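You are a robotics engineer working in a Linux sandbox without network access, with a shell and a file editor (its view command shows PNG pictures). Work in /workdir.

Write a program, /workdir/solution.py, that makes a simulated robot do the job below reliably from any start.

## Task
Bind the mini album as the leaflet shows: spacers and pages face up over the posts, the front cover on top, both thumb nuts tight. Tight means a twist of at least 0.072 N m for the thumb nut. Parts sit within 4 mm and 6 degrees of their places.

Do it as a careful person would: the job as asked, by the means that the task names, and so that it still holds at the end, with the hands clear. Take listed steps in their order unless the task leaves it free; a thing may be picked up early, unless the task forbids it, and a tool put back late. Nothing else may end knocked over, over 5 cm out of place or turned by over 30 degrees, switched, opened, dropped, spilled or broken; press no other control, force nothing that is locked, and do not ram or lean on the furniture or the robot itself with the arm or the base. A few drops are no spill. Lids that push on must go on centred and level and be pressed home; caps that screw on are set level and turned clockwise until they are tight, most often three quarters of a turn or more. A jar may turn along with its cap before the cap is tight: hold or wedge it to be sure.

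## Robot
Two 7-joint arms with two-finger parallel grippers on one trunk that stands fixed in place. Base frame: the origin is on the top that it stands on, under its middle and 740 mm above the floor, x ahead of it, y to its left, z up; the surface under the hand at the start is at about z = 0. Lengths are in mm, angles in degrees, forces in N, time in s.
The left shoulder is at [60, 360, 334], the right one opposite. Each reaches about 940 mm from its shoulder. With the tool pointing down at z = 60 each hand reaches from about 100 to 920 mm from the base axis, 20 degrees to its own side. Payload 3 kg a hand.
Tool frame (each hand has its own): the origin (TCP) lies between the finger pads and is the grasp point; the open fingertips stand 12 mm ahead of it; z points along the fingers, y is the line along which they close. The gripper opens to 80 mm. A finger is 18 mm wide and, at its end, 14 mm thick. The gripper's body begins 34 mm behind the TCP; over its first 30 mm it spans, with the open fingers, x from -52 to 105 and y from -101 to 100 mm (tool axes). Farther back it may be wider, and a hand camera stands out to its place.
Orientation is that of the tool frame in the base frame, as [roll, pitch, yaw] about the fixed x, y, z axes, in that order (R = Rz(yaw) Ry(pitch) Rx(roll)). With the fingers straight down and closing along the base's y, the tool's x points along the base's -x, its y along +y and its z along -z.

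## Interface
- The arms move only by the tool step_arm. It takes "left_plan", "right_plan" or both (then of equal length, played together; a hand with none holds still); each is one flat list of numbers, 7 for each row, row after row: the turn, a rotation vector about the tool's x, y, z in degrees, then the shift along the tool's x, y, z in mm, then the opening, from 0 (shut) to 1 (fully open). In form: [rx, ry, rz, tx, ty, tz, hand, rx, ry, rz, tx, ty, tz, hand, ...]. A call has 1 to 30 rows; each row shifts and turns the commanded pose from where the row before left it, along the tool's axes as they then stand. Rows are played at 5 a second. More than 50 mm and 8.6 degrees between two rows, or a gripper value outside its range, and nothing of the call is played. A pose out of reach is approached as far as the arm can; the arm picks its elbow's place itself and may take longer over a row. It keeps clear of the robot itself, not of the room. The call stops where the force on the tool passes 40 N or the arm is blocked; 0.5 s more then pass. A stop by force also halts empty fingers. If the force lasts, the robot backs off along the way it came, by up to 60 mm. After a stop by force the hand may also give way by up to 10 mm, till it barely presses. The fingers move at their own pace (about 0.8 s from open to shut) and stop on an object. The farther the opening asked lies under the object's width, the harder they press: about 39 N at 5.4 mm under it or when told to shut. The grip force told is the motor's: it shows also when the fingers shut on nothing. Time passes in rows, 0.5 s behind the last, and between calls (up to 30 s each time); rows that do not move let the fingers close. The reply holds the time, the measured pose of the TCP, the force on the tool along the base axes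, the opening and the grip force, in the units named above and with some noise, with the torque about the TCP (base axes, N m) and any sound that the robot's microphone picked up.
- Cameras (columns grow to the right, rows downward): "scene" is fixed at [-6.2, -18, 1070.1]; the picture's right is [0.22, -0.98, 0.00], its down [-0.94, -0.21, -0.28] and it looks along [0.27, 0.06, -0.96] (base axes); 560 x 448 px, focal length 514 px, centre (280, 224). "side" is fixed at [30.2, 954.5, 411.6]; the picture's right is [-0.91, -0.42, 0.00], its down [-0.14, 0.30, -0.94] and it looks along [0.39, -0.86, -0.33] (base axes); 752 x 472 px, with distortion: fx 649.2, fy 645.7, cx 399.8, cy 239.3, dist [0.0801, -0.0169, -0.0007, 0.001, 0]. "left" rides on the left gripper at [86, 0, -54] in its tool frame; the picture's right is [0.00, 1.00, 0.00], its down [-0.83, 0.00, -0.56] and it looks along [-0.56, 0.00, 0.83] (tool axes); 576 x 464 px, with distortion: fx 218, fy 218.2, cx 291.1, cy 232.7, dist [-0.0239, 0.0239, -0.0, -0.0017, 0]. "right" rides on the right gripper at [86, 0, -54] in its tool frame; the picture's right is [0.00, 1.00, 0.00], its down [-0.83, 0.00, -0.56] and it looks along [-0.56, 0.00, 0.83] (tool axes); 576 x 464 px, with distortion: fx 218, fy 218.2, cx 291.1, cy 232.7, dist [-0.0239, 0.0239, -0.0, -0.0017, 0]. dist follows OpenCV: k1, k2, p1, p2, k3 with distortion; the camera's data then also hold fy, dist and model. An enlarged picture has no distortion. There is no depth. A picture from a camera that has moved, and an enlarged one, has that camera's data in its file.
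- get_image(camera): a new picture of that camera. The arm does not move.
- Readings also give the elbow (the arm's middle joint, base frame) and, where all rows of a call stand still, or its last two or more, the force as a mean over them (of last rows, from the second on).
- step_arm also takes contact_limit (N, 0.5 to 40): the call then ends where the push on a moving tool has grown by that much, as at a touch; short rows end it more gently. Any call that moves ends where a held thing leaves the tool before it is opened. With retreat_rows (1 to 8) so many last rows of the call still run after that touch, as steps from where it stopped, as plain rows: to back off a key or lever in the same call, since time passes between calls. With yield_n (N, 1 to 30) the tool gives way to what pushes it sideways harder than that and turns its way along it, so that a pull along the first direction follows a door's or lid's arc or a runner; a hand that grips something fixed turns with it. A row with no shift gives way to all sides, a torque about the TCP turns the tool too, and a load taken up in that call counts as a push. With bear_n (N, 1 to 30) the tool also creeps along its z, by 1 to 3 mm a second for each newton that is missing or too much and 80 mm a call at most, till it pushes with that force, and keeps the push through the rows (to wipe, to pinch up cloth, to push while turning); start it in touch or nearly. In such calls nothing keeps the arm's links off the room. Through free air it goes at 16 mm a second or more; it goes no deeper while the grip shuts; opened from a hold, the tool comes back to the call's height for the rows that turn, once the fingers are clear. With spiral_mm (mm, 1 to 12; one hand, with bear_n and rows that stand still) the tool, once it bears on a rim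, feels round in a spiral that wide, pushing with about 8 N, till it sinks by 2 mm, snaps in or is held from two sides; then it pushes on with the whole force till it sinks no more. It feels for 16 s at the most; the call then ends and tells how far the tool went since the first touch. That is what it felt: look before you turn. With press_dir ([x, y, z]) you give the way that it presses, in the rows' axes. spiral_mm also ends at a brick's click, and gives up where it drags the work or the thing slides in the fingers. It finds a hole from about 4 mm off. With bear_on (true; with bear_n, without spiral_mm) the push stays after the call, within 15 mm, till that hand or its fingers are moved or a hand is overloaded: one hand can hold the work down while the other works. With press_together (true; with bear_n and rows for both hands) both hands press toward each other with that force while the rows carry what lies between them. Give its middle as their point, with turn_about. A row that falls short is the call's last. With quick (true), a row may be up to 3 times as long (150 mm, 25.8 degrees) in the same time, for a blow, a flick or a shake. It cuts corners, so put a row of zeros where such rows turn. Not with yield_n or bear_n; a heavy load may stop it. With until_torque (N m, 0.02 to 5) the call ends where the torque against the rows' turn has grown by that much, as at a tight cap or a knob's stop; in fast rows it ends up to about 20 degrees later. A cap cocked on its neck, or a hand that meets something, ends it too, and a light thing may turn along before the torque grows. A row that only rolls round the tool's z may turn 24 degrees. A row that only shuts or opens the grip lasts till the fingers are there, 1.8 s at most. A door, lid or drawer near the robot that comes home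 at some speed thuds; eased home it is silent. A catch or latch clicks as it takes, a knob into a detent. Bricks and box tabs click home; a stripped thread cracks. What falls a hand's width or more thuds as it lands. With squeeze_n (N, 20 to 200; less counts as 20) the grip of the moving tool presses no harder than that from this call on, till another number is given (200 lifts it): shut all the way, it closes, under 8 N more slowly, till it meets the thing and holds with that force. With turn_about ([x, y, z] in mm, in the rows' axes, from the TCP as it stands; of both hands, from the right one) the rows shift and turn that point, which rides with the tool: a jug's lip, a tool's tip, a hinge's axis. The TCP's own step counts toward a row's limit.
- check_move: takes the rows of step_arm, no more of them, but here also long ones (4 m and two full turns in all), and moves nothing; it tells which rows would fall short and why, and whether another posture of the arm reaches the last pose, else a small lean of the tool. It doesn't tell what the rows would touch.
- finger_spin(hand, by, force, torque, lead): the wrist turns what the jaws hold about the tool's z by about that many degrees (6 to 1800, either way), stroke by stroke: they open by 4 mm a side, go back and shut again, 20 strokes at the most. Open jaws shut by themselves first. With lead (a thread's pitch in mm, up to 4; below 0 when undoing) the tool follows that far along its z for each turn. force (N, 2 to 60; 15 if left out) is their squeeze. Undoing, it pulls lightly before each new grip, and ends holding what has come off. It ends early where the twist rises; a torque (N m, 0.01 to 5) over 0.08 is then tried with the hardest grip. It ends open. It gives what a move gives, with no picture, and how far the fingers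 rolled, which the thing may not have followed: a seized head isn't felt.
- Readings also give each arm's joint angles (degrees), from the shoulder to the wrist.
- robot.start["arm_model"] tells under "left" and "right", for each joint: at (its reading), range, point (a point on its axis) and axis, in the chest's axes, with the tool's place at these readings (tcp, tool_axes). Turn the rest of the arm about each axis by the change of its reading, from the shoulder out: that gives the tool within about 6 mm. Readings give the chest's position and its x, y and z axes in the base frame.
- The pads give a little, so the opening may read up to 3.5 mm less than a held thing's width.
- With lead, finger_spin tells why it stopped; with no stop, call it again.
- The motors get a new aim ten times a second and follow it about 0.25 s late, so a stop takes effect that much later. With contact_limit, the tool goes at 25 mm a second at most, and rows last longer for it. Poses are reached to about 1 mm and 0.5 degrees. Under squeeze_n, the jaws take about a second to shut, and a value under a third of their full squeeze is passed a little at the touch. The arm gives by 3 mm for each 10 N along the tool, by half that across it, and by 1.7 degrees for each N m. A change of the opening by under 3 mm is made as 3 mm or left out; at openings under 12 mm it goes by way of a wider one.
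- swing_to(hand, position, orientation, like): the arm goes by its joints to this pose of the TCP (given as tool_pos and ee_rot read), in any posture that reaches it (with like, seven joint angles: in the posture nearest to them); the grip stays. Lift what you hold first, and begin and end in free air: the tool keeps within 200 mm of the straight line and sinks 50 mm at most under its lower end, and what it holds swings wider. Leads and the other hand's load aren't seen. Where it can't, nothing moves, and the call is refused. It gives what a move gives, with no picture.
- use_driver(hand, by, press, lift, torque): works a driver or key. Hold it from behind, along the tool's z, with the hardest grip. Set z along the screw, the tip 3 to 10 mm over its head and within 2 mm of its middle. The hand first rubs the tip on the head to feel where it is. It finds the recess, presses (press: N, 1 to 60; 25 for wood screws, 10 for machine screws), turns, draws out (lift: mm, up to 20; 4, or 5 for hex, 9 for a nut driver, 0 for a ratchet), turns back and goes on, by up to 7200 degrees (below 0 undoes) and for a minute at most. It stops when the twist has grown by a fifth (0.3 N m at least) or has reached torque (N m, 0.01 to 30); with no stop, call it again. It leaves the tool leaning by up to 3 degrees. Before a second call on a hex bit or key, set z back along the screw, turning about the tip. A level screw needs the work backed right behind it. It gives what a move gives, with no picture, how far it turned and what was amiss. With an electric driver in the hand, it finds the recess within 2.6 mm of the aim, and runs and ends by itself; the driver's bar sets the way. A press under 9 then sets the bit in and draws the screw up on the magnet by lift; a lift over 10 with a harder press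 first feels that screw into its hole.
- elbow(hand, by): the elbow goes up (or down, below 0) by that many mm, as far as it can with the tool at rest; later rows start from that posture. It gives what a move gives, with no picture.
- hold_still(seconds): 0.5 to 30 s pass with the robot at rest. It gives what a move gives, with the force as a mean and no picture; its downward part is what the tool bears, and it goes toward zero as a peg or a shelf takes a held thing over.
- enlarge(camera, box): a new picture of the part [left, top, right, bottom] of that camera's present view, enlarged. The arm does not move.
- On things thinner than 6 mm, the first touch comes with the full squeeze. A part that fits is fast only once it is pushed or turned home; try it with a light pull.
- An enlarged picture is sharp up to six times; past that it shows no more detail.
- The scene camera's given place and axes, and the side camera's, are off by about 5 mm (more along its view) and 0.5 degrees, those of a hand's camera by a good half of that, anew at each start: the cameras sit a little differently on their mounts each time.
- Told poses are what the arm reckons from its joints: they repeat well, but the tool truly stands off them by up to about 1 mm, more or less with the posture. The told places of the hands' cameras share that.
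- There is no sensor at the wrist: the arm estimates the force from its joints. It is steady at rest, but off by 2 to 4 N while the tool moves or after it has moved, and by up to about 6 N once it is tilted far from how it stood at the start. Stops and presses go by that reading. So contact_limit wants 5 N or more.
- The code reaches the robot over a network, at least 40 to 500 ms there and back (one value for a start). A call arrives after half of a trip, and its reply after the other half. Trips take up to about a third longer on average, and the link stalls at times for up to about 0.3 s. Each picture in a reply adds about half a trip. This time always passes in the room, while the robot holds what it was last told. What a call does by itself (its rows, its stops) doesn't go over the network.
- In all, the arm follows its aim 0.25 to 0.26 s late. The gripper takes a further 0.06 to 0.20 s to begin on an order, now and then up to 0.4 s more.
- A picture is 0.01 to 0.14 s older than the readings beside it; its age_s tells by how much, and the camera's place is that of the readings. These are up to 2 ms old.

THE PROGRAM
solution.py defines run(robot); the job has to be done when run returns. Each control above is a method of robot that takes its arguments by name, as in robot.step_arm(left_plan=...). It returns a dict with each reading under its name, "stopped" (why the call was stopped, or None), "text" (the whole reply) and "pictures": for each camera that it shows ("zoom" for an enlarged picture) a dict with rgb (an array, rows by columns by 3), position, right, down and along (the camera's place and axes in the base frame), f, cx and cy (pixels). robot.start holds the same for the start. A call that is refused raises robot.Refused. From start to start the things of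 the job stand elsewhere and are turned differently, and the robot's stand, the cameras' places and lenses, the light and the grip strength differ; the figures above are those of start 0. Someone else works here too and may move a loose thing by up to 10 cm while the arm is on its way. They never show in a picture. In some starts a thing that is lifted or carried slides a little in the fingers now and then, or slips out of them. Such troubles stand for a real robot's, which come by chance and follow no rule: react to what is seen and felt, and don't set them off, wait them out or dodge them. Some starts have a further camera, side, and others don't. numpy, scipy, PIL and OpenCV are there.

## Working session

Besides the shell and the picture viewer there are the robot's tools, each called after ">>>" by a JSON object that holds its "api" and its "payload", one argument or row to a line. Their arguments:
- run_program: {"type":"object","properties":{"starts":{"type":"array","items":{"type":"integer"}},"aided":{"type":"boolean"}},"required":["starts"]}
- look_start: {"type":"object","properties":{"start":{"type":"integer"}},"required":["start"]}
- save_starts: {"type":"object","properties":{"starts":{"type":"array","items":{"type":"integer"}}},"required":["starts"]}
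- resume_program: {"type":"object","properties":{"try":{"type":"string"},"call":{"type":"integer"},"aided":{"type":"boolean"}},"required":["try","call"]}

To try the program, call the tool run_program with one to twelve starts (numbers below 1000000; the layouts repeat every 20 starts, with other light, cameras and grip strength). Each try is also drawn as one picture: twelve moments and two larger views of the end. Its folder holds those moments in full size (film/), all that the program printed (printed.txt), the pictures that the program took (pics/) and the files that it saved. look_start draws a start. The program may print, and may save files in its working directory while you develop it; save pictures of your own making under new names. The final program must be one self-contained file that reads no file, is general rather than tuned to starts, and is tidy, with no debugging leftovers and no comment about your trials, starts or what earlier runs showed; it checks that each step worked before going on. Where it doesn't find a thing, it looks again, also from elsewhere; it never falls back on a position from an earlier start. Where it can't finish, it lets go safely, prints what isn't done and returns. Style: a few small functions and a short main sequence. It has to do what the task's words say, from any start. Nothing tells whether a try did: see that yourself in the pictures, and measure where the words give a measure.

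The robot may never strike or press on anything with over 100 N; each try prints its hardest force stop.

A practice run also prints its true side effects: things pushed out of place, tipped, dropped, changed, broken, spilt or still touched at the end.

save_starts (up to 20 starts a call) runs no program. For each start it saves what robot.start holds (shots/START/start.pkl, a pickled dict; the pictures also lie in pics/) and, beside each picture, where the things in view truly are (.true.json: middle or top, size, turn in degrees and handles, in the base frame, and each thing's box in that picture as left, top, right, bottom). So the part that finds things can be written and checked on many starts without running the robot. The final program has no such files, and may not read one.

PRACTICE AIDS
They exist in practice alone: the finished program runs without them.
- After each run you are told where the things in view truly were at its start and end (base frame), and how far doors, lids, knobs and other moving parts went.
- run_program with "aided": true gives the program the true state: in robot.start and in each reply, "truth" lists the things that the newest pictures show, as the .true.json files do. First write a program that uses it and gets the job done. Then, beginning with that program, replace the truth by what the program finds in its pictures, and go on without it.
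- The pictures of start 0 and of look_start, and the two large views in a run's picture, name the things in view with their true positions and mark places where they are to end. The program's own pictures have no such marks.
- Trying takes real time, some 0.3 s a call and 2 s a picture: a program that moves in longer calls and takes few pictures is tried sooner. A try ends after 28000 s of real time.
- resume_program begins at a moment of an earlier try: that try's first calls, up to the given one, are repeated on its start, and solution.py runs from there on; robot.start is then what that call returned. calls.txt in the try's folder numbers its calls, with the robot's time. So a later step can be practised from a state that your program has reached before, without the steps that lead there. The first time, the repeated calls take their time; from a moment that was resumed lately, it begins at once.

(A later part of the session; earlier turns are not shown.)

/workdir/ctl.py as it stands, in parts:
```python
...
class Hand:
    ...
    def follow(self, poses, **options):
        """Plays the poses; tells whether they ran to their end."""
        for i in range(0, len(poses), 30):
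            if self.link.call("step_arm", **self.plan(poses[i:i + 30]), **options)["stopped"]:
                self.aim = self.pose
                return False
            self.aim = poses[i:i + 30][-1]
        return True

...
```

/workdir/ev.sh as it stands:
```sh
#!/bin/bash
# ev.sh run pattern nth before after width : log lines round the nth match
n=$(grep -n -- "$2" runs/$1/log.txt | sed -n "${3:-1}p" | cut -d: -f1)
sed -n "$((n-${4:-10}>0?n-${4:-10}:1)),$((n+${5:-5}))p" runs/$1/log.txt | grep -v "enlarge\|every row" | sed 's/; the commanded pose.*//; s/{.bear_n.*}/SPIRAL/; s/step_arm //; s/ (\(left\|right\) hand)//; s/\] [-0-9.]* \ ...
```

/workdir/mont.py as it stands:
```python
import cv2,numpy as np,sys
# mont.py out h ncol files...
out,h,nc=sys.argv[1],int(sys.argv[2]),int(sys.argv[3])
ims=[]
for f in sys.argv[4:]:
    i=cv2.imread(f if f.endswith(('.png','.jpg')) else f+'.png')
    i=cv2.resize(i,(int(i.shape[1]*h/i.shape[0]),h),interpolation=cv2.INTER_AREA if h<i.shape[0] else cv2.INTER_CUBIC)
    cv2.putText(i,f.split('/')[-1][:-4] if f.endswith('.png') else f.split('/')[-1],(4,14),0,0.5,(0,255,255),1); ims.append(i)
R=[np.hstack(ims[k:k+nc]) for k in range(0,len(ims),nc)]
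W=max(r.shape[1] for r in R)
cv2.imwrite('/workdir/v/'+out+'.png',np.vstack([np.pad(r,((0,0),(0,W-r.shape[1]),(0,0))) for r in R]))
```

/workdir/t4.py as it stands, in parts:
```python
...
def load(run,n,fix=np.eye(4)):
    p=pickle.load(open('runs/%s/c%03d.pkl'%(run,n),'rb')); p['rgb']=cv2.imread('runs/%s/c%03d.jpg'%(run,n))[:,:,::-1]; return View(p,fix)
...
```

```bash
cd /workdir && for r in 032_start8 032_start15 032_start3 031_start1 031_start5 030_start9; do echo "== $r"; n=$(grep -n "===== spacer" runs/$r/log.txt | sed -n 5p | cut -d: -f1); sed -n "$((n)),$((n+22))p" runs/$r/log.txt | grep " R \|grip" | grep -v "enlarge\|check_move" | sed 's/; the commanded pose.*//; s/step_arm //; s/{.contact_limit.: 7}/T/; s/{.squeeze_n.: 25}/G/; s/\] \[[^]]*\] [-0-9. ]*\[/] [/' | cut -c1-150 | head -11; done
```

```text
== 032_start8
  grip Grip(hand='right', x=0, y=-12, heading=90, pitch=35, width=18, play=18, depth=np.float64(5.2))
#269 R  [229.0, -187.9, 76.9] [71, -1, -23, 166, -9, 42, -4]
#270 R  [197.4, -282.5, 74.0] [-48, -21, 81, 174, 46, 56, -14]
#271 R  [197.4, -282.8, 71.3] [-50, -20, 82, 174, 45, 54, -14]
#273 R T [200.2, -281.7, 29.1] [-84, -23, 120, 169, 56, 49, -22] stopped in row 13 (right hand): the force on the tool changed by as much as was asked
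#274 R G [200.3, -281.9, 29.8] [-84, -23, 120, 170, 56, 49, -22]
#275 R  [199.1, -281.8, 68.6] [-54, -20, 86, 173, 46, 54, -15]
#276 R  [307.5, -41.9, 82.3] [-78, -33, 122, 134, 54, 72, 4]
#277 elbow R {'by': 200} [307.5, -42.1, 82.3] [-99, -22, 143, 136, 42, 62, 12] right hand out of reach, approached as far as the arm can: row 1
#278 R  [399.7, 163.6, 93.8] [-102, -52, 142, 86, 53, 86, 23]
#280 R  [345.7, 163.2, 66.7] [-93, -51, 139, 95, 58, 82, 21]
== 032_start15
  grip Grip(hand='right', x=0, y=0, heading=90, pitch=35, width=18, play=18, depth=np.float64(5.2))
#242 R  [238.5, -160.1, 77.1] [80, 2, -29, 161, -3, 43, -5]
#243 R  [209.0, -246.9, 74.8] [72, -6, -49, 173, 19, 43, 13]
#244 R  [210.0, -247.2, 71.1] [73, -4, -49, 173, 21, 43, 11]
#246 R T [209.8, -249.6, 26.2] [73, 15, -39, 168, 50, 42, -9]
#247 R G [209.8, -249.7, 26.2] [73, 15, -39, 168, 50, 42, -9]
#248 R  [209.6, -250.0, 65.1] [73, -2, -49, 173, 25, 42, 9]
#249 R  [315.8, -9.7, 78.6] [80, 26, -34, 131, 45, 64, 15]
#250 elbow R {'by': 200} [315.9, -9.9, 78.6] [72, 24, -26, 131, 41, 61, 17] right hand out of reach, approached as far as the arm can: row 1
#251 R  [392.2, 162.2, 88.5] [66, 46, -19, 89, 40, 78, 29]
#253 R  [337.3, 161.7, 61.6] [70, 43, -18, 98, 43, 71, 28]
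== 032_start3
  grip Grip(hand='right', x=0, y=0, heading=-90, pitch=35, width=18, play=18, depth=np.float64(5.2))
#259 R  [273.1, -328.9, 75.3] [4, 1, 3, 165, 3, 49, 1]
#260 R  [273.2, -329.1, 71.4] [4, 2, 3, 165, 3, 48, 1]
#262 R T [272.6, -329.2, 26.4] [4, 13, 2, 163, 3, 39, 1]
#263 R G [272.5, -329.2, 26.4] [4, 13, 2, 163, 3, 39, 1]
#264 R  [272.2, -329.2, 66.5] [4, 3, 3, 165, 3, 47, 1]
#265 R  [395.6, 107.6, 91.2] [30, 39, 19, 101, 14, 67, 39]
#267 R  [338.8, 105.8, 64.3] [32, 38, 21, 110, 16, 58, 39]
== 031_start1
  grip Grip(hand='right', x=0, y=0, heading=90, pitch=35, width=18)
#251 R  [241.3, -278.1, 89.9] [12, -5, 5, 169, 14, 50, 6]
#252 R  [241.2, -278.5, 71.7] [12, 0, 5, 169, 15, 46, 6]
#254 R T [244.4, -278.0, 27.2] [13, 12, 6, 166, 16, 37, 3]
#255 R G [244.5, -278.0, 27.3] [13, 12, 6, 166, 16, 37, 3]
#256 R  [244.0, -278.1, 67.3] [12, 1, 5, 168, 14, 46, 5]
#257 R  [389.0, 164.0, 91.5] [37, 46, 18, 89, 14, 71, 42]
#259 R  [335.6, 163.3, 65.7] [38, 43, 19, 99, 16, 63, 42]
#261 R  [336.1, 162.6, 51.9] [38, 45, 19, 98, 16, 62, 42]
#262 R  [335.1, 162.7, 51.2] [38, 45, 19, 98, 16, 62, 42]
== 031_start5
  grip Grip(hand='right', x=0, y=0, heading=-90, pitch=35, width=18)
#258 R  [202.3, -278.7, 90.4] [-48, -48, 89, 170, 60, 79, -27]
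#259 R  [202.2, -278.7, 72.6] [-53, -46, 95, 170, 62, 75, -28]
#261 R T [194.8, -283.7, 27.4] [-65, -46, 112, 168, 72, 70, -33]
#262 R G [194.7, -283.7, 27.3] [-65, -46, 112, 168, 72, 70, -33]
#263 R  [194.8, -284.1, 67.3] [-53, -44, 96, 171, 64, 73, -29]
#264 R  [298.4, -36.9, 79.7] [-66, -48, 111, 133, 65, 85, -3]
#265 elbow R {'by': 200} [298.5, -36.4, 79.9] [-109, -20, 155, 136, 38, 59, 15] right hand out of reach, approached as far as the arm can: row 1
#266 R  [386.4, 175.4, 90.4] [-100, -53, 142, 86, 54, 86, 24]
#268 R  [333.5, 175.2, 65.2] [-92, -52, 140, 94, 59, 82, 23]
#270 R  [332.8, 175.9, 52.1] [-92, -53, 140, 94, 60, 81, 22]
== 030_start9
  grip Grip(hand='right', x=0, y=0, heading=90, pitch=35, width=18)
#251 R  [219.0, -281.9, 90.1] [-26, -12, 49, 172, 27, 52, -2]
#252 R  [219.1, -282.2, 71.7] [-29, -4, 50, 172, 22, 46, 1]
#254 R T [219.1, -282.4, 26.2] [-28, 14, 39, 171, 2, 33, 15]
#255 R G [219.0, -282.4, 26.2] [-28, 14, 39, 171, 2, 33, 15]
#256 R  [219.5, -282.4, 65.9] [-31, -2, 50, 172, 21, 44, 3]
#257 R  [325.1, -41.0, 80.7] [-8, 28, 47, 136, 4, 51, 40]
#258 elbow R {'by': 200} [325.0, -40.9, 80.3] [13, 22, 28, 136, 17, 53, 30] right hand out of reach, approached as far as the arm can: row 1
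#259 R  [400.6, 131.2, 90.6] [26, 43, 26, 97, 10, 66, 44]
#261 R  [346.5, 132.4, 65.2] [28, 42, 27, 106, 12, 58, 45]
```

```bash
cd /workdir && ./ev.sh 032_start0 "===== blue" 1 0 95 175
```

```text
===== blue call 235
#236 R  [337.7, 144.5, 122.1] [0.1, 0.8, 1.5] 30.30 0.0
#237 R  [349.7, -470.1, 300.5] [0.3, 1.4, 0.6] 30.30 0.0
#238 swing_to R  [349.7, -470.1, 300.4] [0.8, 2.0, 0.5] 30.30 0.1
  grip Grip(hand='left', x=33.0, y=0, heading=-90, pitch=35, width=32.0, play=8, depth=3)
#240 L  [257.7, 344.1, 76.1] [1.8, -0.7, -2.6] 40.50 0.1
#241 L  [257.5, 344.2, 73.7] [2.5, -0.7, -2.5] 40.50 0.1
   locate blue 0 colour 0.83 agree 0.96 [259.5 374.7 16.3 y-84.4 t0.0]
#243 L T [261.2, 343.1, 31.2] [2.3, -1.5, -0.5] 40.50 0.0 stopped in row 13: touch
#244 L G [261.3, 343.1, 31.2] [2.1, -1.3, -0.9] 0.00 30.3 stopped in row 1: the held thing left the tool
!!!!! the fingers missed the blue part
#245 L  [261.1, 343.2, 89.7] [1.8, -0.8, -2.9] 0.00 30.5
#246 L  [261.2, 342.9, 119.4] [1.6, -0.8, -1.3] 0.00 30.1
#247 L  [419.7, 500.1, 400.0] [2.5, -0.9, -2.5] 0.00 30.4
#248 R  [364.9, 95.9, 100.2] [-0.6, 1.6, 1.7] 80.10 0.1
#249 R  [365.2, 95.8, 97.1] [-1.0, 0.6, 2.0] 80.10 0.1
   locate blue 0 colour -0.08 agree 0.00 None
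#251 R  [365.4, 95.8, 120.4] [1.2, 2.4, -0.6] 80.10 0.1
#252 R  [349.4, -469.4, 300.2] [1.5, 1.5, -0.1] 80.10 0.0
#253 swing_to R  [349.5, -469.3, 300.2] [1.5, 1.4, -0.1] 80.10 0.2
#254 L  [357.5, 343.0, 130.5] [1.9, -1.5, -1.2] 79.50 0.0
  candidate 0.97 [278.3 372.1 16.0 y-68.0 t0.0]
#256 L  [332.8, 371.5, 99.9] [3.1, -1.2, -2.6] 79.50 0.1
#257 L  [332.4, 371.7, 81.1] [2.4, -2.4, -1.4] 79.50 0.1
   locate blue None colour 0.97 agree 0.89 [279.9 370.5 16.6 y-69.3 t10.6]
  grip Grip(hand='left', x=30, y=0, heading=180, pitch=0, width=58, play=18, depth=np.float64(6.0))
#260 L  [291.3, 343.2, 75.1] [3.9, 0.8, -2.1] 76.50 0.0
#261 L  [291.4, 342.9, 66.0] [3.2, 0.1, -0.7] 76.50 0.0
   locate blue None colour 0.96 agree 0.95 [279.8 370.8 16.6 y-69.3 t10.6]
#263 L T [292.0, 342.6, 27.6] [1.1, 0.9, -0.2] 76.50 0.2 stopped in row 12: touch
#264 L G [292.0, 342.5, 27.3] [1.3, 1.4, -1.2] 30.60 23.1
!!!!! the fingers missed the blue part
#265 L G [292.0, 342.5, 27.3] [1.2, 1.3, -1.2] 43.50 0.1
#266 L  [292.2, 342.2, 90.0] [1.8, 0.4, -3.5] 43.50 0.3
#267 L  [292.3, 342.8, 120.1] [0.6, -0.2, -1.9] 43.50 0.2
#268 L  [361.7, 428.7, 270.4] [0.8, -0.8, -3.8] 43.50 0.1
#269 elbow L {'by': 200} [361.6, 428.6, 270.1] [-0.4, 0.6, -1.5] 43.50 0.0 left hand out of reach, approached as far as the arm can: row 1
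#270 L  [421.2, 501.6, 399.2] [0.7, -1.8, -0.3] 43.50 0.0
#271 swing_to L  [421.0, 501.5, 399.4] [1.9, -0.8, -1.9] 43.50 0.1
#272 R  [364.3, 95.9, 99.4] [0.5, 1.3, 0.2] 80.10 0.0
#273 R  [364.3, 95.8, 96.9] [0.1, 1.0, 1.2] 80.10 0.0
   locate blue 0 colour -0.08 agree 0.00 None
#275 R  [364.3, 95.8, 119.9] [0.9, 1.9, -0.1] 80.10 0.0
#276 R  [350.1, -469.1, 299.7] [-1.4, 1.0, 0.2] 80.10 0.0
#277 swing_to R  [350.2, -469.1, 299.7] [-1.5, 1.0, 0.1] 80.10 0.0
#278 L  [379.7, 341.9, 137.6] [2.2, -2.9, -0.9] 80.10 0.0
  candidate 0.96 [277.0 372.6 16.0 y-72.0 t0.0]
#280 L  [331.2, 371.9, 100.4] [1.9, -2.4, -2.4] 80.10 0.0
#281 L  [330.9, 371.9, 81.3] [3.4, -1.9, -2.5] 80.10 0.0
   locate blue None colour 0.97 agree 0.92 [278.4 370.5 16.5 y-70.9 t0.0]
  grip Grip(hand='left', x=33.0, y=0, heading=-90, pitch=42, width=32.0, play=8, depth=3)
#284 L  [289.1, 338.9, 75.2] [1.9, -0.9, -2.3] 39.90 0.1
   locate blue None colour 0.84 agree 0.96 [278.4 370.7 16.2 y-70.9 t0.0]
#286 L T [288.9, 338.8, 31.1] [3.7, -2.4, 0.7] 39.90 0.0 stopped in row 13: touch
#287 L G [288.6, 338.9, 31.2] [1.7, -0.8, -1.6] 12.30 0.1 stopped in row 1: the held thing left the tool
!!!!! the fingers missed the blue part
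#288 L  [287.9, 338.6, 89.9] [2.0, -2.2, -4.1] 0.00 4.6
#289 L  [288.3, 339.0, 119.8] [2.9, -1.3, -2.1] 0.00 4.5
#290 L  [419.8, 500.5, 399.9] [1.4, 2.0, -1.1] 0.00 4.2
#291 R  [364.7, 95.8, 100.0] [1.0, 1.9, 0.8] 80.10 0.0
#292 R  [364.7, 95.9, 97.0] [1.7, 2.5, 0.7] 80.10 0.2
   locate blue 0 colour -0.08 agree 0.00 None
#294 R  [364.7, 95.6, 119.7] [2.5, -0.1, 0.9] 80.10 0.0
#295 R  [350.3, -469.0, 299.8] [0.1, 2.6, 0.7] 80.10 0.1
#296 swing_to R  [350.4, -468.9, 299.9] [0.2, 2.6, 0.7] 80.10 0.0
#297 L  [378.7, 339.1, 135.2] [2.2, -1.4, 0.0] 80.10 0.1
  candidate 0.97 [285.6 372.9 16.0 y-60.0 t0.0]
#299 L  [337.7, 373.0, 100.1] [3.1, -0.1, -0.8] 80.10 0.0
#300 L  [338.2, 372.6, 82.8] [2.3, -1.2, -2.8] 80.10 0.2
   locate blue None colour 0.98 agree 0.86 [286.8 371.6 15.7 y-59.9 t8.2]
  grip Grip(hand='left', x=30, y=0, heading=180, pitch=35, width=58, play=18, depth=np.float64(6.0))
#303 L  [302.6, 345.7, 74.6] [4.5, -0.4, -3.3] 75.90 0.1
#304 L  [302.8, 345.5, 67.7] [2.9, -0.1, -3.5] 75.90 0.1
   locate blue 0 colour -0.19 agree 0.00 None
!!!!! the blue part is not where it was
#306 L  [302.4, 345.7, 89.8] [3.3, -1.4, -4.0] 75.90 0.1
#307 L  [302.9, 345.8, 120.0] [4.1, -0.1, -1.6] 75.90 0.1
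#308 L  [419.7, 500.3, 399.7] [0.0, 0.5, -2.3] 75.90 0.2
#309 R  [364.5, 96.4, 100.3] [-0.6, 0.1, 0.5] 80.10 0.1
```

```bash
cd /workdir && ./ev.sh 032_start3 "===== nut" 1 0 110 160
```

```text
===== nut call 304
#305 R  [337.3, 108.2, 93.6] [0.9, -1.4, 1.1] 69.80 0.0
   locate front None colour 0.95 agree 0.83 [337.0 57.9 28.3 y-89.4 t0.0]
  posts 0.89 [0.1 0.3 0.0 y0.3 t0.0] album [337.5 57.8 -0.7 y-89.0 t0.0]
#307 R T [336.0, 106.5, 41.8] [0.8, 0.1, 1.9] 69.80 0.0
#308 R G [336.0, 106.5, 42.0] [0.6, 0.1, 2.2] 43.60 20.6
#309 R  [334.1, 105.9, 41.8] [1.2, 0.3, 1.8] 43.60 20.3
#310 R  [285.3, 54.4, 42.1] [1.0, 0.4, 0.7] 43.40 20.5
#311 R  [286.3, -64.7, 42.6] [0.2, 0.6, 0.0] 43.40 20.7
#312 R G [286.3, -64.7, 42.6] [0.1, 0.6, 0.1] 56.40 0.0
#313 R  [286.5, -64.5, 87.6] [0.2, -0.5, 0.1] 56.40 0.0
  grip Grip(hand='right', x=0, y=0, heading=180, pitch=35, width=15, play=18, depth=11)
#315 R  [332.7, -198.4, 80.6] [-0.2, 0.5, -0.1] 56.40 0.0
#316 elbow R {'by': 200} [332.7, -198.3, 80.6] [-0.4, 0.5, 0.0] 56.40 0.0 right hand out of reach, approached as far as the arm can: row 1
#317 R  [373.9, -314.2, 75.8] [-0.3, 0.2, -0.2] 33.40 0.0
#318 R  [373.6, -313.9, 67.3] [0.0, -0.7, 0.6] 33.40 0.0
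   locate nut None colour 0.98 agree 0.96 [371.2 -314.6 18.0 y-0.0 t0.0]
#320 R T [371.2, -315.0, 22.5] [-0.4, -1.1, 0.7] 33.40 0.0
#321 R G [371.2, -315.1, 22.4] [0.1, -1.0, 0.9] 14.40 21.1
#322 R  [370.9, -315.3, 61.7] [-0.4, -1.6, -1.7] 14.40 20.6
#323 R  [370.9, -315.6, 65.0] [0.0, -1.6, -1.0] 14.40 21.0
#324 R  [358.8, -203.3, 69.1] [-0.2, -1.8, 0.7] 0.00 15.0 stopped in row 3: the held thing left the tool
!!!!! the right hand was stopped: stopped in row 3: the held thing left the tool
#325 R  [358.7, -203.4, 90.3] [-1.0, -1.9, -1.5] 0.00 14.6
#326 R  [358.2, -203.5, 100.2] [-0.6, -1.6, -1.1] 0.00 14.7
#327 R  [344.3, -107.3, 104.6] [-1.2, -1.9, 0.1] 0.00 14.4
#328 elbow R {'by': 200} [344.1, -107.5, 104.6] [-0.8, -0.7, -0.2] 0.00 14.7 right hand out of reach, approached as far as the arm can: row 1
#329 R  [334.5, -44.5, 107.4] [-0.5, -2.0, -0.2] 80.00 0.0
   locate front None colour 0.95 agree 0.80 [334.2 -62.7 28.6 y3.6 t0.0]
  posts 0.96 [0.3 0.5 0.0 y-0.3 t0.0] album [334.4 -62.5 -0.4 y3.3 t0.0]
   locate nut 0 colour -0.50 agree 0.00 None
#331 R  [393.4, -202.6, 163.3] [0.3, -0.6, -0.1] 80.00 0.1
  candidate 0.94 [383.8 -275.3 18.0 y0.0 t0.0]
#333 R  [391.4, -274.4, 102.6] [-0.3, 0.4, 2.7] 80.00 0.0
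   locate nut 24 colour 0.96 agree 0.71 [386.7 -276.1 13.1 y0.0 t0.0]
#335 R  [391.3, -319.7, 102.6] [0.5, 0.8, 0.9] 80.00 0.0
   locate nut 0 colour 0.95 agree 0.74 [386.8 -275.3 13.0 y0.0 t0.0]
  grip Grip(hand='right', x=0, y=0, heading=180, pitch=35, width=15, play=18, depth=11)
#338 R  [385.3, -275.5, 75.2] [0.1, -1.9, 0.2] 32.80 0.0
#339 R  [385.4, -275.4, 64.8] [-0.2, -1.9, 0.9] 32.80 0.0
   locate nut 0 colour 0.97 agree 0.66 [384.2 -276.3 15.6 y0.0 t0.0]
#341 R T [385.1, -275.9, 21.2] [-0.8, -1.3, 5.2] 32.80 0.0
#342 R T [385.2, -275.9, 21.2] [0.2, -1.0, 1.8] 32.80 0.0 stopped in row 2: touch
#343 R G [385.1, -275.9, 21.2] [-0.4, -0.7, 1.2] 14.20 20.9
#344 R  [385.0, -275.9, 61.1] [-1.4, -1.6, -1.5] 14.20 20.6
#345 R  [384.9, -275.6, 64.5] [-1.2, -1.7, -2.3] 14.20 21.0
#346 R  [339.6, -45.8, 76.2] [0.5, -1.6, 0.0] 14.20 21.1
   locate front 0 colour 0.88 agree 0.80 [334.2 -62.6 28.5 y3.6 t0.0]
  posts 0.91 [0.3 0.4 0.0 y-0.4 t0.0] album [334.5 -62.5 -0.5 y3.2 t0.0]
#348 R  [311.3, -54.3, 57.9] [-0.2, -0.1, 0.9] 14.20 20.4
#349 R T [311.6, -53.9, 43.4] [-0.4, 0.1, 1.9] 14.20 20.8 stopped in row 10: touch
  gauge 2.76
#350 R  [311.2, -54.0, 60.8] [-0.4, -0.7, -1.1] 14.20 20.9
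#351 R  [284.6, -45.5, 66.4] [0.3, -1.5, -0.6] 14.20 21.6
   locate nut 0 colour 0.80 agree 0.62 [283.6 -46.0 63.5 y2.9 t0.1]
  in hand change [-0.1 -0.6 0.0 y-0.0 t0.0]
#353 R  [284.5, -45.1, 52.9] [-0.4, -0.9, 1.8] 14.20 21.2
  approach miss [0.97, 0.31, -0.0]
#354 R  [285.2, -44.7, 53.4] [-0.3, -0.7, 1.2] 14.20 20.4
  approach miss [0.27, -0.09, -0.5]
#355 R T [285.7, -44.4, 51.6] [0.1, -1.0, 2.6] 14.20 21.2 stopped in row 4: touch
  underside 37.20 nut
#356 R SPIRAL [287.6, -42.4, 51.4] [-3.8, 0.3, 8.0] 14.20 20.4 the right tool went since the first touch: [2.2, 2.0, -0.1]
#357 R  [288.5, -42.5, 52.6] [-0.6, 0.2, -0.8] 14.20 21.1
  underside 37.01 nut
#358 R SPIRAL [291.0, -41.0, 51.1] [-2.5, 1.6, 6.3] 14.20 21.0 the right tool went since the first touch: [2.6, 1.2, 0.0]
#359 R  [290.7, -42.5, 52.5] [-0.5, -0.8, -0.9] 14.20 20.8
!!!!! the nut does not go onto its post
#361 R  [290.6, -42.7, 74.8] [0.1, -0.1, -0.7] 14.20 21.0
#362 R  [374.6, -313.2, 75.4] [-0.3, 0.4, 0.2] 14.20 20.7
#363 R  [375.1, -312.8, 46.2] [-1.5, -0.7, 1.6] 14.20 20.9
#364 R T [374.7, -313.0, 21.6] [-0.3, -0.8, 1.6] 14.20 21.0
#365 R T [374.7, -313.0, 21.0] [-0.3, -0.8, 3.1] 14.20 20.5
#366 R G [374.7, -313.0, 21.1] [-0.2, -1.1, 1.8] 27.20 0.0
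#367 R  [375.0, -313.1, 65.8] [-0.1, -0.6, -1.3] 27.20 0.1
#368 R  [374.6, -313.2, 90.8] [-0.6, -0.1, -2.2] 27.20 0.1
  grip Grip(hand='right', x=0, y=0, heading=180, pitch=35, width=15, play=18, depth=11)
#370 R  [373.8, -313.7, 76.1] [-1.4, -1.0, 0.4] 33.20 0.0
#371 R  [373.7, -313.4, 68.0] [-0.6, -1.6, 1.6] 33.20 0.1
   locate nut 0 colour 0.96 agree 0.55 [373.1 -314.0 18.0 y0.0 t0.0]
!!!!! the nut part is not where it was
#373 R  [373.3, -313.5, 90.6] [0.6, -1.6, -1.6] 33.20 0.1
#374 R  [373.4, -313.5, 100.9] [0.2, -0.6, -1.2] 33.20 0.1
#375 R  [334.0, -45.0, 107.1] [-1.8, -1.0, -0.6] 79.90 0.1
   locate front None colour 0.95 agree 0.82 [337.3 -59.7 28.5 y5.7 t0.0]
  posts 0.94 [0.3 0.2 0.0 y0.1 t0.0] album [337.6 -59.5 -0.5 y5.8 t0.0]
   locate nut 0 colour -0.54 agree 0.00 None
#377 R  [396.2, -313.5, 166.5] [0.3, 0.7, 0.1] 79.90 0.1
  candidate 0.94 [442.5 -326.0 18.0 y0.0 t0.0]
#379 R  [442.3, -325.1, 103.7] [-0.9, -0.8, 1.7] 79.90 0.0
   locate nut None colour 0.96 agree 0.93 [441.5 -326.3 21.1 y-0.0 t0.0]
#381 R  [442.6, -369.8, 104.1] [0.5, 0.7, 1.1] 79.90 0.0
   locate nut None colour 0.94 agree 0.96 [441.2 -327.4 21.8 y-0.0 t0.0]
```

```bash
cd /workdir && ls runs/032_start3/c3[1-8]*.jpg | tr '\n' ' '; python3 mont.py m 380 3 runs/032_start3/c319.jpg runs/032_start3/c334.jpg runs/032_start3/c336.jpg runs/032_start3/c340.jpg runs/032_start3/c352.jpg runs/032_start3/c372.jpg
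```

```text
runs/032_start3/c319.jpg runs/032_start3/c330.jpg runs/032_start3/c332.jpg runs/032_start3/c334.jpg runs/032_start3/c336.jpg runs/032_start3/c340.jpg runs/032_start3/c347.jpg runs/032_start3/c352.jpg runs/032_start3/c372.jpg runs/032_start3/c376.jpg runs/032_start3/c378.jpg runs/032_start3/c380.jpg runs/032_start3/c382.jpg runs/032_start3/c384.jpg runs/032_start3/c386.jpg 
```

View /workdir/v/m.png

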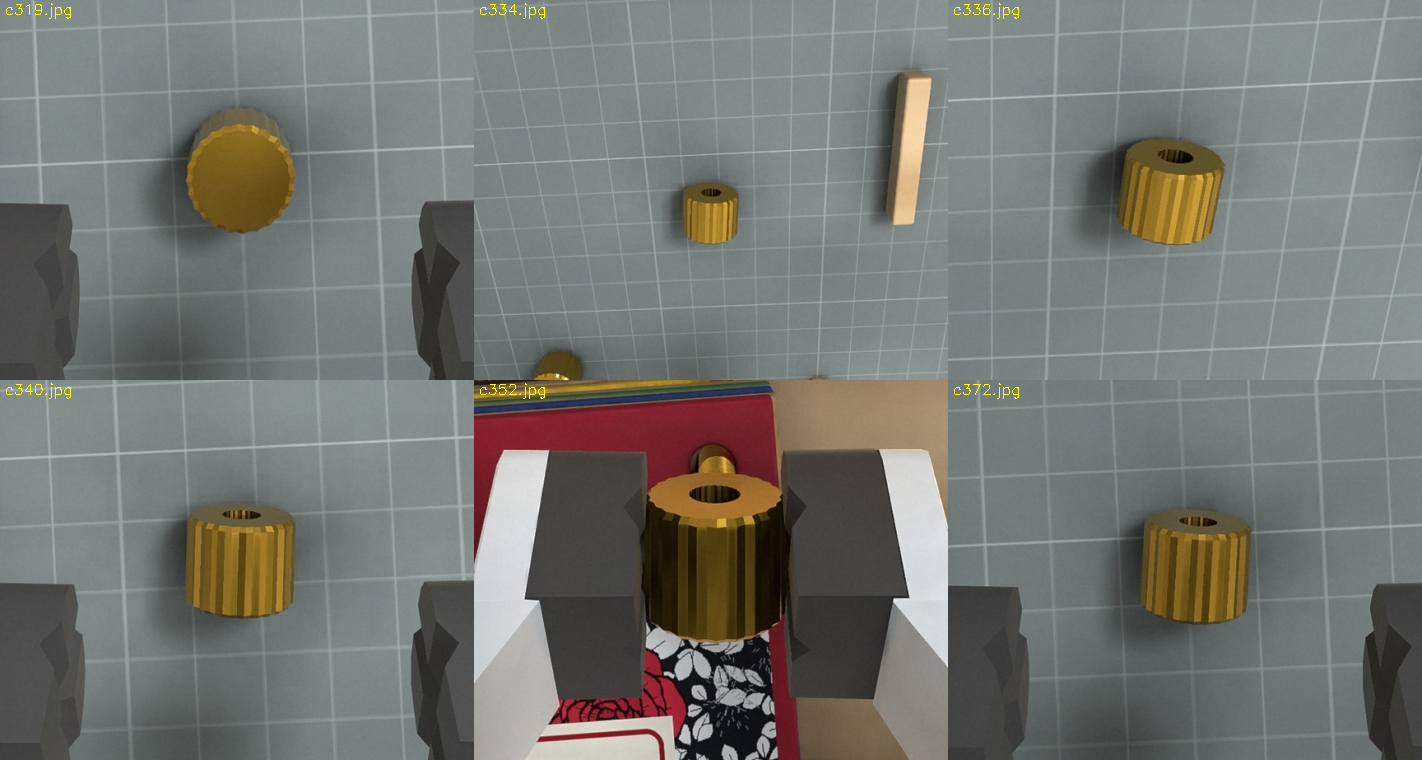

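```bash
cd /workdir && for r in 032_start8 032_start9 032_start15 032_start2 032_start3; do echo "== $r"; ./ev.sh $r "===== blue" 1 0 20 150 | grep -v "^#.* R \|=====" | head -12; done; python3 mont.py m 420 3 runs/032_start0/c242.jpg runs/032_start0/c258.jpg runs/032_start0/c285.jpg
```

```text
== 032_start8
#216 check_move L  left hand would fall short: row 7 (row 7: the arm would meet the robot's body; short by 5.0 mm and 0.0 degrees; no clear posture re
  grip Grip(hand='left', x=33.0, y=0, heading=-90, pitch=42, width=32.0, play=8, depth=3)
#218 L  [212.5, 359.0, 76.4] [-1.4, -0.4, 2.8] 40.10 0.0
#219 L  [213.6, 358.6, 74.3] [-1.4, -1.8, 2.2] 40.10 0.0
   locate blue 0 colour 0.84 agree 0.94 [209.9 390.8 17.5 y-90.9 t0.0]
#221 L T [208.8, 356.8, 31.3] [-0.2, -0.6, 3.2] 40.10 0.2 stopped in row 12: touch
#222 L G [208.8, 356.8, 31.3] [-0.2, -1.1, 2.8] 30.40 26.0
#223 L  [208.4, 356.4, 71.2] [-1.8, -2.9, 0.4] 30.40 25.9
   locate blue None colour 0.77 agree 0.84 [209.8 390.1 57.3 y-91.0 t0.1]
  in hand change [-0.7 0.4 -0.1 y-0.2 t0.0]
#226 L  [208.5, 356.5, 74.4] [-2.1, -2.0, 0.2] 30.40 25.8
#227 L  [309.8, 311.7, 74.7] [-1.0, -2.2, 3.1] 30.40 26.0
== 032_start9
#208 check_move L  left hand would fall short: row 7 (row 7: the arm would meet the robot's body; short by 4.0 mm and 0.0 degrees; no clear posture re
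  grip Grip(hand='left', x=33.0, y=0, heading=-90, pitch=42, width=32.0, play=8, depth=3)
#210 L  [211.5, 316.2, 74.5] [0.1, -1.3, 1.2] 39.80 0.1
#211 L  [211.2, 316.2, 72.4] [0.2, -0.7, -0.1] 39.80 0.1
   locate blue None colour 0.77 agree 0.96 [211.0 348.3 17.3 y-90.7 t0.0]
#213 L T [210.8, 315.3, 31.3] [0.8, -1.0, 0.6] 40.00 0.1 stopped in row 12: touch
#214 L G [210.8, 315.3, 31.5] [0.5, -0.8, 0.4] 30.40 26.3
#215 L  [210.7, 315.2, 71.1] [0.5, -0.5, -1.2] 30.40 25.5
   locate blue None colour 0.71 agree 0.82 [210.6 348.2 57.2 y-90.7 t0.0]
  in hand change [0.1 -0.3 0.3 y0.1 t0.0]
#218 L  [210.5, 315.4, 74.7] [0.9, -0.9, -1.4] 30.40 26.1
#219 L  [311.4, 269.3, 74.0] [0.0, 0.3, -0.5] 30.40 25.8
== 032_start15
#203 check_move L  left hand would fall short: row 6, 7 (row 6: the arm would meet the robot's body; short by 29.0 mm and 0.0 degrees; no clear postur
  grip Grip(hand='left', x=33.0, y=0, heading=-90, pitch=42, width=32.0, play=8, depth=3)
#205 L  [210.6, 348.8, 74.9] [0.9, -3.7, -1.4] 40.50 0.0
#206 L  [210.4, 348.9, 73.0] [1.8, -2.5, -0.5] 40.50 0.1
   locate blue None colour 0.81 agree 0.94 [211.9 374.5 16.9 y-91.4 t0.0]
#208 L T [211.1, 342.2, 31.2] [0.1, -3.2, 1.6] 40.50 0.1 stopped in row 13: touch
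#209 L G [211.1, 342.2, 31.3] [-0.5, -3.1, 1.0] 30.50 22.5
#210 L  [211.1, 342.2, 71.1] [-0.9, -1.9, -1.1] 30.50 21.2
   locate blue 0 colour 0.81 agree 0.80 [212.1 374.1 56.5 y-91.4 t0.0]
  in hand change [1.0 0.2 -0.2 y0.0 t0.0]
#213 L  [211.2, 342.2, 74.8] [0.1, -2.8, -1.5] 30.50 21.8
#214 L  [309.2, 303.6, 74.6] [0.4, -2.1, -1.7] 30.50 21.5
== 032_start2
  grip Grip(hand='left', x=33.0, y=0, heading=-90, pitch=35, width=32.0, play=8, depth=3)
#206 L  [265.4, 357.5, 73.5] [0.3, 0.7, 0.7] 39.20 0.1
#207 L  [265.3, 357.4, 71.7] [0.6, 0.8, 1.1] 39.20 0.0
   locate blue None colour 0.86 agree 0.94 [266.1 391.2 16.8 y-87.3 t0.0]
#209 L T [267.8, 358.4, 31.2] [1.2, -0.2, 2.0] 39.20 0.0 stopped in row 13: touch
#210 L G [267.7, 358.5, 31.3] [0.7, 0.0, 0.5] 30.40 24.7
#211 L  [267.5, 358.5, 71.2] [0.5, 0.7, -1.4] 30.40 24.1
   locate blue None colour 0.79 agree 0.81 [265.6 391.7 56.4 y-87.1 t0.0]
  in hand change [-0.3 -0.4 -0.3 y0.2 t0.0]
#214 L  [267.6, 358.6, 75.0] [0.3, 0.5, -0.5] 30.40 24.2
#215 L  [365.9, 315.8, 75.3] [-0.8, 0.9, -0.8] 30.40 24.3
#216 L  [365.6, 316.1, 55.4] [1.5, 1.0, -0.2] 30.40 24.1
== 032_start3
  grip Grip(hand='left', x=33.0, y=0, heading=-90, pitch=35, width=32.0, play=8, depth=3)
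#210 L  [224.4, 268.8, 75.2] [-0.7, 1.4, 3.0] 40.30 0.1
#211 L  [224.5, 269.0, 73.1] [-0.7, 0.4, 1.1] 40.30 0.1
   locate blue None colour 0.90 agree 0.94 [217.2 297.1 17.3 y-79.5 t0.0]
#213 L T [222.0, 265.8, 31.1] [1.4, 0.9, 2.9] 40.30 0.2 stopped in row 12: touch
#214 L G [221.9, 265.8, 31.2] [0.7, 0.6, 2.0] 30.50 21.2
#215 L  [222.1, 266.0, 71.1] [2.1, 0.3, 1.2] 30.50 21.2
   locate blue None colour 0.75 agree 0.80 [217.1 298.1 57.2 y-79.4 t0.1]
  in hand change [0.5 -0.2 0.0 y0.1 t0.0]
#218 L  [222.0, 265.9, 74.6] [0.0, 1.1, 2.4] 30.50 21.0
#219 L  [330.5, 242.9, 75.0] [0.2, 1.9, 1.3] 0.00 14.8 stopped in row 5: the held thing left the tool
!!!!! the left hand was stopped: stopped in row 5: the held thing left the tool
```

View /workdir/v/m.png

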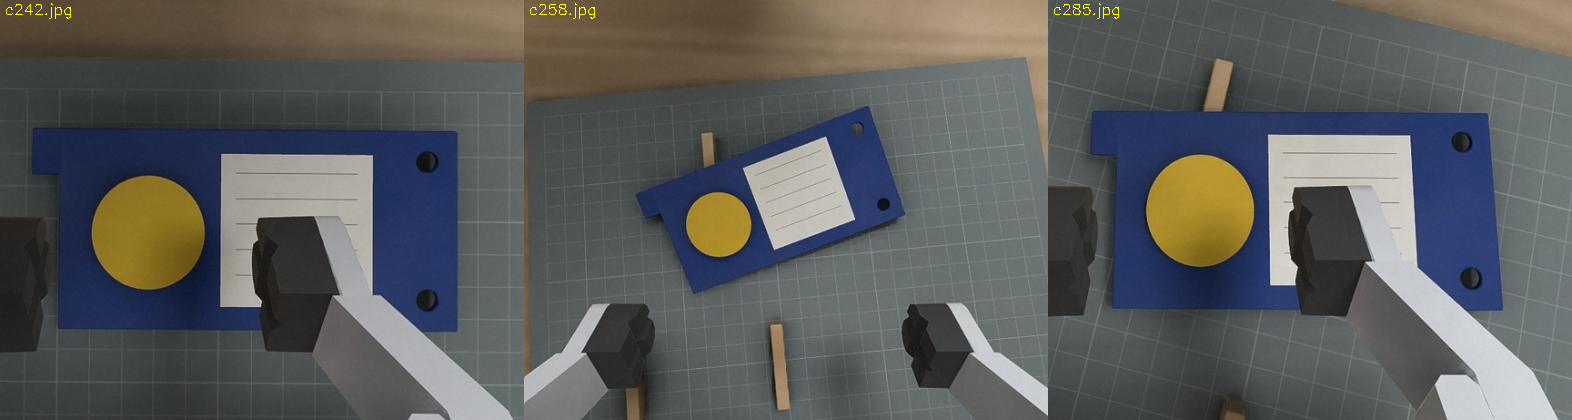

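```bash
cd /workdir && ./ev.sh 032_start8 "!!!!! the nut is not seen" 1 14 6 170; for r in runs/03[012]_start*; do awk -v r=$r '/^=====/{k=$2} /  grip/{g=$0; want=1} /squeeze_n/&&want{want=0; if(k!="spacer"&&k!="nut"){sub(/.*hand=/,"",g); sub(/, width.*/,"",g); n=split($0,a,"["); print substr(r,6),k,g, "["a[2] "[" a[n]}}' $r/log.txt; done | grep "^03[12]" | sed 's/heading=//; s/pitch=//; s/y=0, //' | cut -c1-120 | sort -k2,2 -k3,3 | awk '$2!="green"'
```

```text
   locate front 0 colour 0.89 agree 0.72 [331.4 -23.6 28.6 y2.5 t0.0]
  posts 0 [0.0 -0.0 0.0 y0.0 t0.0] album [331.4 -23.6 -0.4 y2.5 t0.0]
   locate nut None colour 0.74 agree 0.97 [280.3 -43.9 42.6 y2.5 t0.0]
  gap 5.93
#397 R T [283.2, -46.3, 46.0] [0.0, -1.2, 1.2] 30.30 0.0
#398 finger_spin R {'by': 1800, 'force': 15, 'torque': 0.105, 'lead': 0.8} [283.1, -48.0, 42.5] [0.9, -0.9, 1.1] 24.50 0.1 fingers rolled: 1150.0 strokes: 7
#399 R  [283.0, -48.2, 82.8] [0.7, 0.4, 1.8] 24.50 0.1
#400 R  [283.0, -48.4, 85.3] [-0.6, -0.1, 0.7] 24.50 0.1
#401 R  [282.7, -45.7, 85.7] [0.1, -0.2, -0.4] 30.40 0.0
#402 R  [283.1, -45.8, 85.7] [1.2, 0.3, 0.7] 30.40 0.0
   locate front 0 colour 0.86 agree 0.70 [336.5 -29.7 28.7 y-0.8 t0.0]
  posts 0 [0.0 0.0 0.0 y-0.0 t0.0] album [336.5 -29.7 -0.3 y-0.8 t0.0]
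   locate nut 0 colour 0.76 agree 0.42 [285.5 -51.9 42.7 y-0.8 t0.0]
!!!!! the nut is not seen on its post
#404 R  [283.3, -45.6, 89.3] [1.2, 0.4, 0.5] 30.40 0.1
#405 R  [283.1, -45.8, 99.0] [1.4, -0.4, 0.2] 30.40 0.0
#406 R  [390.3, -29.6, 156.1] [-0.4, -0.1, 0.9] 79.90 0.0
  candidate 0.92 [330.5 -31.7 17.0 y-4.0 t0.0]
#408 R  [364.3, -31.8, 99.2] [-0.3, -1.2, 1.0] 79.90 0.1
031_start0 blue 'left', x=-15, 180, 0 [359.2, 414.3, 18.9] [-1, 16, 3, 162, 67, 5, -158] stops so far: 1, the hardest at
031_start0 blue 'left', x=-46, 0, 39 [254.0, 421.3, 26.2] [-98, 21, 54, 172, 35, 24, 18]
031_start1 blue 'left', x=-15, 180, 0 [459.3, 446.9, 22.9] [-8, 21, -2, 152, 6, 8, -101]
031_start1 blue 'left', x=-30, 0, 35 [262.6, 422.2, 25.3] [-68, 13, 36, 170, 54, 28, 7]
031_start15 blue 'left', x=-15, 180, 0 [411.6, 421.9, 22.9] [-5, 18, -2, 160, 13, 2, -111]
031_start15 blue 'left', x=-46, 0, 39 [212.5, 420.9, 25.2] [-141, -34, 116, 169, 78, 67, -18]
031_start5 blue 'left', x=-15, 180, 0 [410.5, 449.3, 22.3] [-8, 18, -3, 160, 11, 2, -114]
031_start5 blue 'left', x=-30, 0, 35 [210.0, 442.7, 24.9] [-137, -39, 113, 169, 79, 68, -20]
031_start8 blue 'left', x=-30, 0, 35 [212.8, 422.3, 40.7] [-111, -79, 108, 172, 97, 110, -16]
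031_start9 blue 'left', x=33.0, -90, 39 [210.1, 314.3, 32.4] [-2, 10, 12, 170, 7, 39, 4]
032_start0 blue 'left', x=-15, 180, 0 [287.3, 453.3, 25.4] [-131, -21, 130, 168, 70, 20, -140]
032_start0 blue 'left', x=-29, 180, 0 [280.9, 465.7, 25.5] [46, 21, -50, 168, 70, 20, -142]
032_start0 blue 'left', x=10, 180, 0 [296.7, 429.6, 25.1] [59, 23, -54, 167, 76, 23, -138]
032_start0 blue 'left', x=30, 180, 0 [292.0, 342.5, 27.3] [98, 37, -67, 168, 83, 41, -120]
032_start0 blue 'left', x=33.0, -90, 35 [261.3, 343.1, 31.2] [-3, 11, 5, 165, 5, 39, 2] stopped in row 1 (left hand): th
032_start0 blue 'left', x=33.0, -90, 42 [288.6, 338.9, 31.2] [-13, 16, 10, 157, 11, 48, 6] stopped in row 1 (left hand):
032_start15 blue 'left', x=33.0, -90, 42 [211.1, 342.2, 31.3] [-9, 12, 12, 169, -1, 42, 3]
032_start2 blue 'left', x=-15, 180, 0 [363.6, 364.4, 22.7] [-1, 15, -4, 169, -14, -4, -79]
032_start2 blue 'left', x=33.0, -90, 35 [267.7, 358.5, 31.3] [-13, 12, 11, 164, -3, 39, 3]
032_start3 blue 'left', x=-15, 180, 0 [319.2, 291.2, 22.5] [-99, -23, 137, 164, 94, 16, -133]
032_start3 blue 'left', x=33.0, -90, 35 [221.9, 265.8, 31.2] [1, 10, 19, 170, 25, 35, 6]
032_start8 blue 'left', x=33.0, -90, 42 [208.8, 356.8, 31.3] [-6, 11, 6, 169, -2, 42, 2]
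032_start9 blue 'left', x=30, 180, 0 [310.2, 268.9, 22.7] [101, 30, -55, 164, 96, 25, -138]
032_start9 blue 'left', x=33.0, -90, 42 [210.8, 315.3, 31.5] [-6, 12, 15, 168, 4, 42, 5]
032_start15 blue 'right', x=-15, 180, 0 [309.6, 350.9, 21.8] [60, 63, 15, 67, -17, 52, -190]
032_start8 blue 'right', x=-15, 180, 0 [312.5, 358.7, 22.8] [58, 66, 19, 63, -22, 54, -188]
031_start0 front 'left', x=-15, 180, 0 [428.7, -144.8, 24.4] [36, 43, 17, 108, -22, 33, -12] stops so far: 1, the hardes
031_start1 front 'left', x=-15, 180, 0 [443.6, -149.6, 24.9] [34, 45, 20, 104, -24, 35, -22]
031_start15 front 'left', x=-15, 180, 0 [424.1, -143.6, 24.7] [36, 43, 18, 108, -22, 33, -29]
031_start5 front 'left', x=-15, 180, 0 [388.7, -142.1, 24.2] [38, 40, 18, 113, -24, 30, -16]
031_start9 front 'left', x=-15, 180, 0 [424.1, -159.0, 26.4] [33, 45, 23, 105, -27, 36, -21]
032_start15 front 'left', x=-15, 180, 0 [426.5, -142.0, 23.6] [31, 44, 22, 108, -28, 34, -25]
032_start3 front 'left', x=-15, 180, 0 [467.9, -184.4, 24.6] [31, 52, 26, 92, -30, 42, -17]
032_start8 front 'left', x=-15, 180, 0 [393.2, -149.7, 24.6] [34, 42, 22, 111, -27, 32, -17]
031_start0 pink 'left', x=-15, 180, 0 [362.1, 353.7, 21.8] [2, 15, 2, 169, 8, -4, -89]
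031_start1 pink 'left', x=-15, 180, 0 [365.9, 366.9, 21.1] [0, 15, 2, 168, 11, -4, -96]
031_start9 pink 'left', x=-15, 180, 0 [310.8, 316.2, 22.5] [-66, -56, 114, 168, 105, 51, -142]
032_start0 pink 'left', x=-15, 180, 0 [361.7, 353.5, 20.4] [1, 15, 2, 169, 8, -4, -89]
032_start2 pink 'left', x=-15, 180, 0 [367.3, 365.0, 20.4] [0, 16, 2, 168, 9, -4, -95]
032_start3 pink 'left', x=-15, 180, 0 [323.6, 284.8, 21.6] [-66, -51, 115, 164, 102, 46, -126]
032_start9 pink 'left', x=30, 180, 0 [310.2, 272.0, 21.6] [-66, -43, 117, 165, 101, 38, -136]
031_start15 pink 'right', x=-15, 180, 0 [312.2, 342.0, 20.3] [60, 61, 15, 71, -18, 50, -190]
031_start5 pink 'right', x=-15, 180, 0 [308.7, 373.0, 20.9] [61, 69, 18, 57, -20, 57, -187]
031_start8 pink 'right', x=-15, 180, 0 [309.7, 356.0, 21.3] [60, 64, 16, 65, -18, 52, -190]
032_start15 pink 'right', x=-15, 180, 0 [309.3, 343.4, 20.1] [44, 70, 42, 68, -48, 58, -178]
032_start8 pink 'right', x=-15, 180, 0 [308.5, 355.4, 21.5] [46, 72, 42, 63, -47, 60, -180]
031_start0 yellow 'left', x=-15, 180, 0 [325.5, -143.1, 21.1] [35, 39, 24, 119, -33, 28, 5]
031_start1 yellow 'left', x=-15, 180, 0 [345.0, -126.3, 21.5] [34, 38, 24, 120, -32, 28, -9]
031_start15 yellow 'left', x=-15, 180, 0 [330.6, -109.2, 22.3] [34, 35, 22, 125, -31, 25, -16]
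031_start5 yellow 'left', x=-15, 180, 0 [289.9, -126.1, 21.5] [36, 36, 25, 125, -36, 26, 1]
031_start8 yellow 'left', x=-15, 180, 0 [292.2, -126.0, 21.9] [36, 36, 25, 125, -36, 26, -2]
031_start9 yellow 'left', x=-15, 180, 0 [327.3, -133.6, 22.2] [28, 40, 31, 120, -41, 30, -4]
032_start0 yellow 'left', x=-15, 180, 0 [327.1, -142.5, 20.3] [41, 38, 19, 120, -25, 27, -1]
032_start0 yellow 'left', x=-15, 180, 0 [359.4, 355.4, 21.4] [1, 16, -10, 168, -39, -4, -54]
032_start15 yellow 'left', x=-15, 180, 0 [331.6, -109.3, 21.2] [34, 36, 23, 125, -32, 25, -15]
032_start2 yellow 'left', x=-15, 180, 0 [328.5, -120.4, 21.7] [44, 34, 15, 124, -21, 24, -17]
032_start3 yellow 'left', x=-15, 180, 0 [366.5, -167.9, 21.5] [34, 44, 26, 110, -33, 34, -6]
032_start8 yellow 'left', x=-15, 180, 0 [293.1, -126.9, 22.1] [36, 36, 25, 125, -35, 26, -3]
032_start9 yellow 'left', x=-15, 180, 0 [329.0, -133.3, 21.9] [30, 39, 28, 120, -38, 29, -6]
```

```bash
cd /workdir && cat tr.py | head -30; python3 - <<'E'
import json,glob
d=json.load(open(sorted(glob.glob('shots/0/pics/*scene*.true.json')+glob.glob('shots/0/*scene*.true.json'))[0]))
for t in (d if isinstance(d,list) else d.get('things',d)): print(t) if ('blue' in str(t) or 'nut' in str(t) or 'board' in str(t) or 'leaflet' in str(t)) else None
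E
ls runs/032_start15/ | grep jpg | tail -42 | tr '\n' ' '; grep -n "board" runs/032_start15/log.txt
```

```text
import json,glob
def truth(i):
    T={}
    for f in sorted(glob.glob(f'shots/{i}/pics/*.true.json')):
        for t in json.load(open(f))['things']:
            T[(t['name'],tuple(t['centre']))]=t
    return list(T.values())
if __name__=='__main__':
  for i in range(20):
    T=truth(i)
    print('==',i,len(T))
    d={}
    for t in T: d.setdefault(t['name'].replace('album','').replace('mini','').replace('page','').strip(),[]).append(t)
    print('; '.join(k+' '+' '.join('(%d,%d|%d)'%(t['centre'][0],t['centre'][1],t['yaw']) for t in v) for k,v in sorted(d.items())))
  S=set()
  for i in range(20):
    for t in truth(i): S.add((t['name'],tuple(t['size']),tuple(t['foot_top_z'])))
  for s in sorted(S): print(s)
{'name': 'blue album page', 'centre': [261.0, 372.0, 17.0], 'size': [124.0, 58.0, 5.0], 'yaw': -85.0, 'tilt': 0, 'foot_top_z': [14.0, 19.0], 'box': [96, 189, 155, 221]}
{'name': 'thumb nut', 'centre': [353.0, -284.0, 12.0], 'size': [15.0, 15.0, 12.0], 'yaw': 100.0, 'tilt': 0, 'foot_top_z': [6.0, 18.0], 'box': [432, 223, 441, 231]}
{'name': 'thumb nut', 'centre': [412.0, -274.0, 12.0], 'size': [15.0, 15.0, 12.0], 'yaw': 100.0, 'tilt': 0, 'foot_top_z': [6.0, 18.0], 'box': [431, 196, 440, 204]}
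{'name': 'mini album leaflet', 'centre': [650.0, 108.0, 133.0], 'size': [420.0, 193.0, 265.0], 'yaw': -90.0, 'tilt': 0, 'foot_top_z': [0.0, 265.0], 'box': [186, 0, 401, 128]}
{'name': 'mini album parts board', 'centre': [339.0, -206.0, 7.0], 'size': [280.0, 300.0, 14.0], 'yaw': -80.0, 'tilt': 0, 'foot_top_z': [0.0, 14.0], 'box': [332, 159, 468, 299]}
{'name': 'mini album parts board', 'centre': [360.0, 385.0, 7.0], 'size': [280.0, 300.0, 14.0], 'yaw': -85.0, 'tilt': 0, 'foot_top_z': [0.0, 14.0], 'box': [58, 97, 209, 236]}
c145.jpg c147.jpg c157.jpg c164.jpg c171.jpg c173.jpg c180.jpg c187.jpg c192.jpg c194.jpg c199.jpg c207.jpg c211.jpg c225.jpg c232.jpg c234.jpg c240.jpg c245.jpg c252.jpg c254.jpg c261.jpg c268.jpg c273.jpg c275.jpg c281.jpg c288.jpg c290.jpg c304.jpg c310.jpg c315.jpg c321.jpg c323.jpg c330.jpg c336.jpg c343.jpg c349.jpg c354.jpg c360.jpg c362.jpg c369.jpg c375.jpg c380.jpg 456:   board 0.31 [337.1 -33.1 6.0 y-7.0 t0.0]
```

```bash
cd /workdir && python3 mont.py m 520 3 runs/032_start8/c403.jpg runs/032_start8/c396.jpg runs/032_start15/c304.jpg; grep -n "survey" runs/032_start15/log.txt | cut -c1-330
```

```text
7:survey pink 0.98 [310.5 335.5 16.0 y-92.0 t0.0]
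8:survey green 0.98 [412.5 407.5 16.0 y-92.0 t0.0]
9:survey blue 0.97 [211.5 382.0 16.0 y-92.0 t0.0]
10:survey back 0.98 [388.5 128.5 3.0 y-160.0 t0.0]
15:survey spacer 0.99 [210.0 -246.5 17.0 y84.0 t0.0] 0.99 [216.0 -197.0 17.0 y84.0 t0.0] 0.99 [229.5 -98.0 17.0 y84.0 t0.0] 0.99 [222.0 -147.5 17.0 y84.0 t0.0] 0.99 [235.5 -48.5 17.0 y84.0 t0.0]
16:survey nut 0.95 [312.0 -249.5 18.0 y0.0 t0.0] 0.95 [378.0 -243.5 18.0 y0.0 t0.0]
17:survey yellow 0.95 [327.0 -119.0 16.0 y-96.0 t0.0]
18:survey front 0.95 [423.0 -152.0 17.0 y-96.0 t0.0]
19:survey back 0.57 [388.5 122.5 3.0 y-160.0 t0.0]
```

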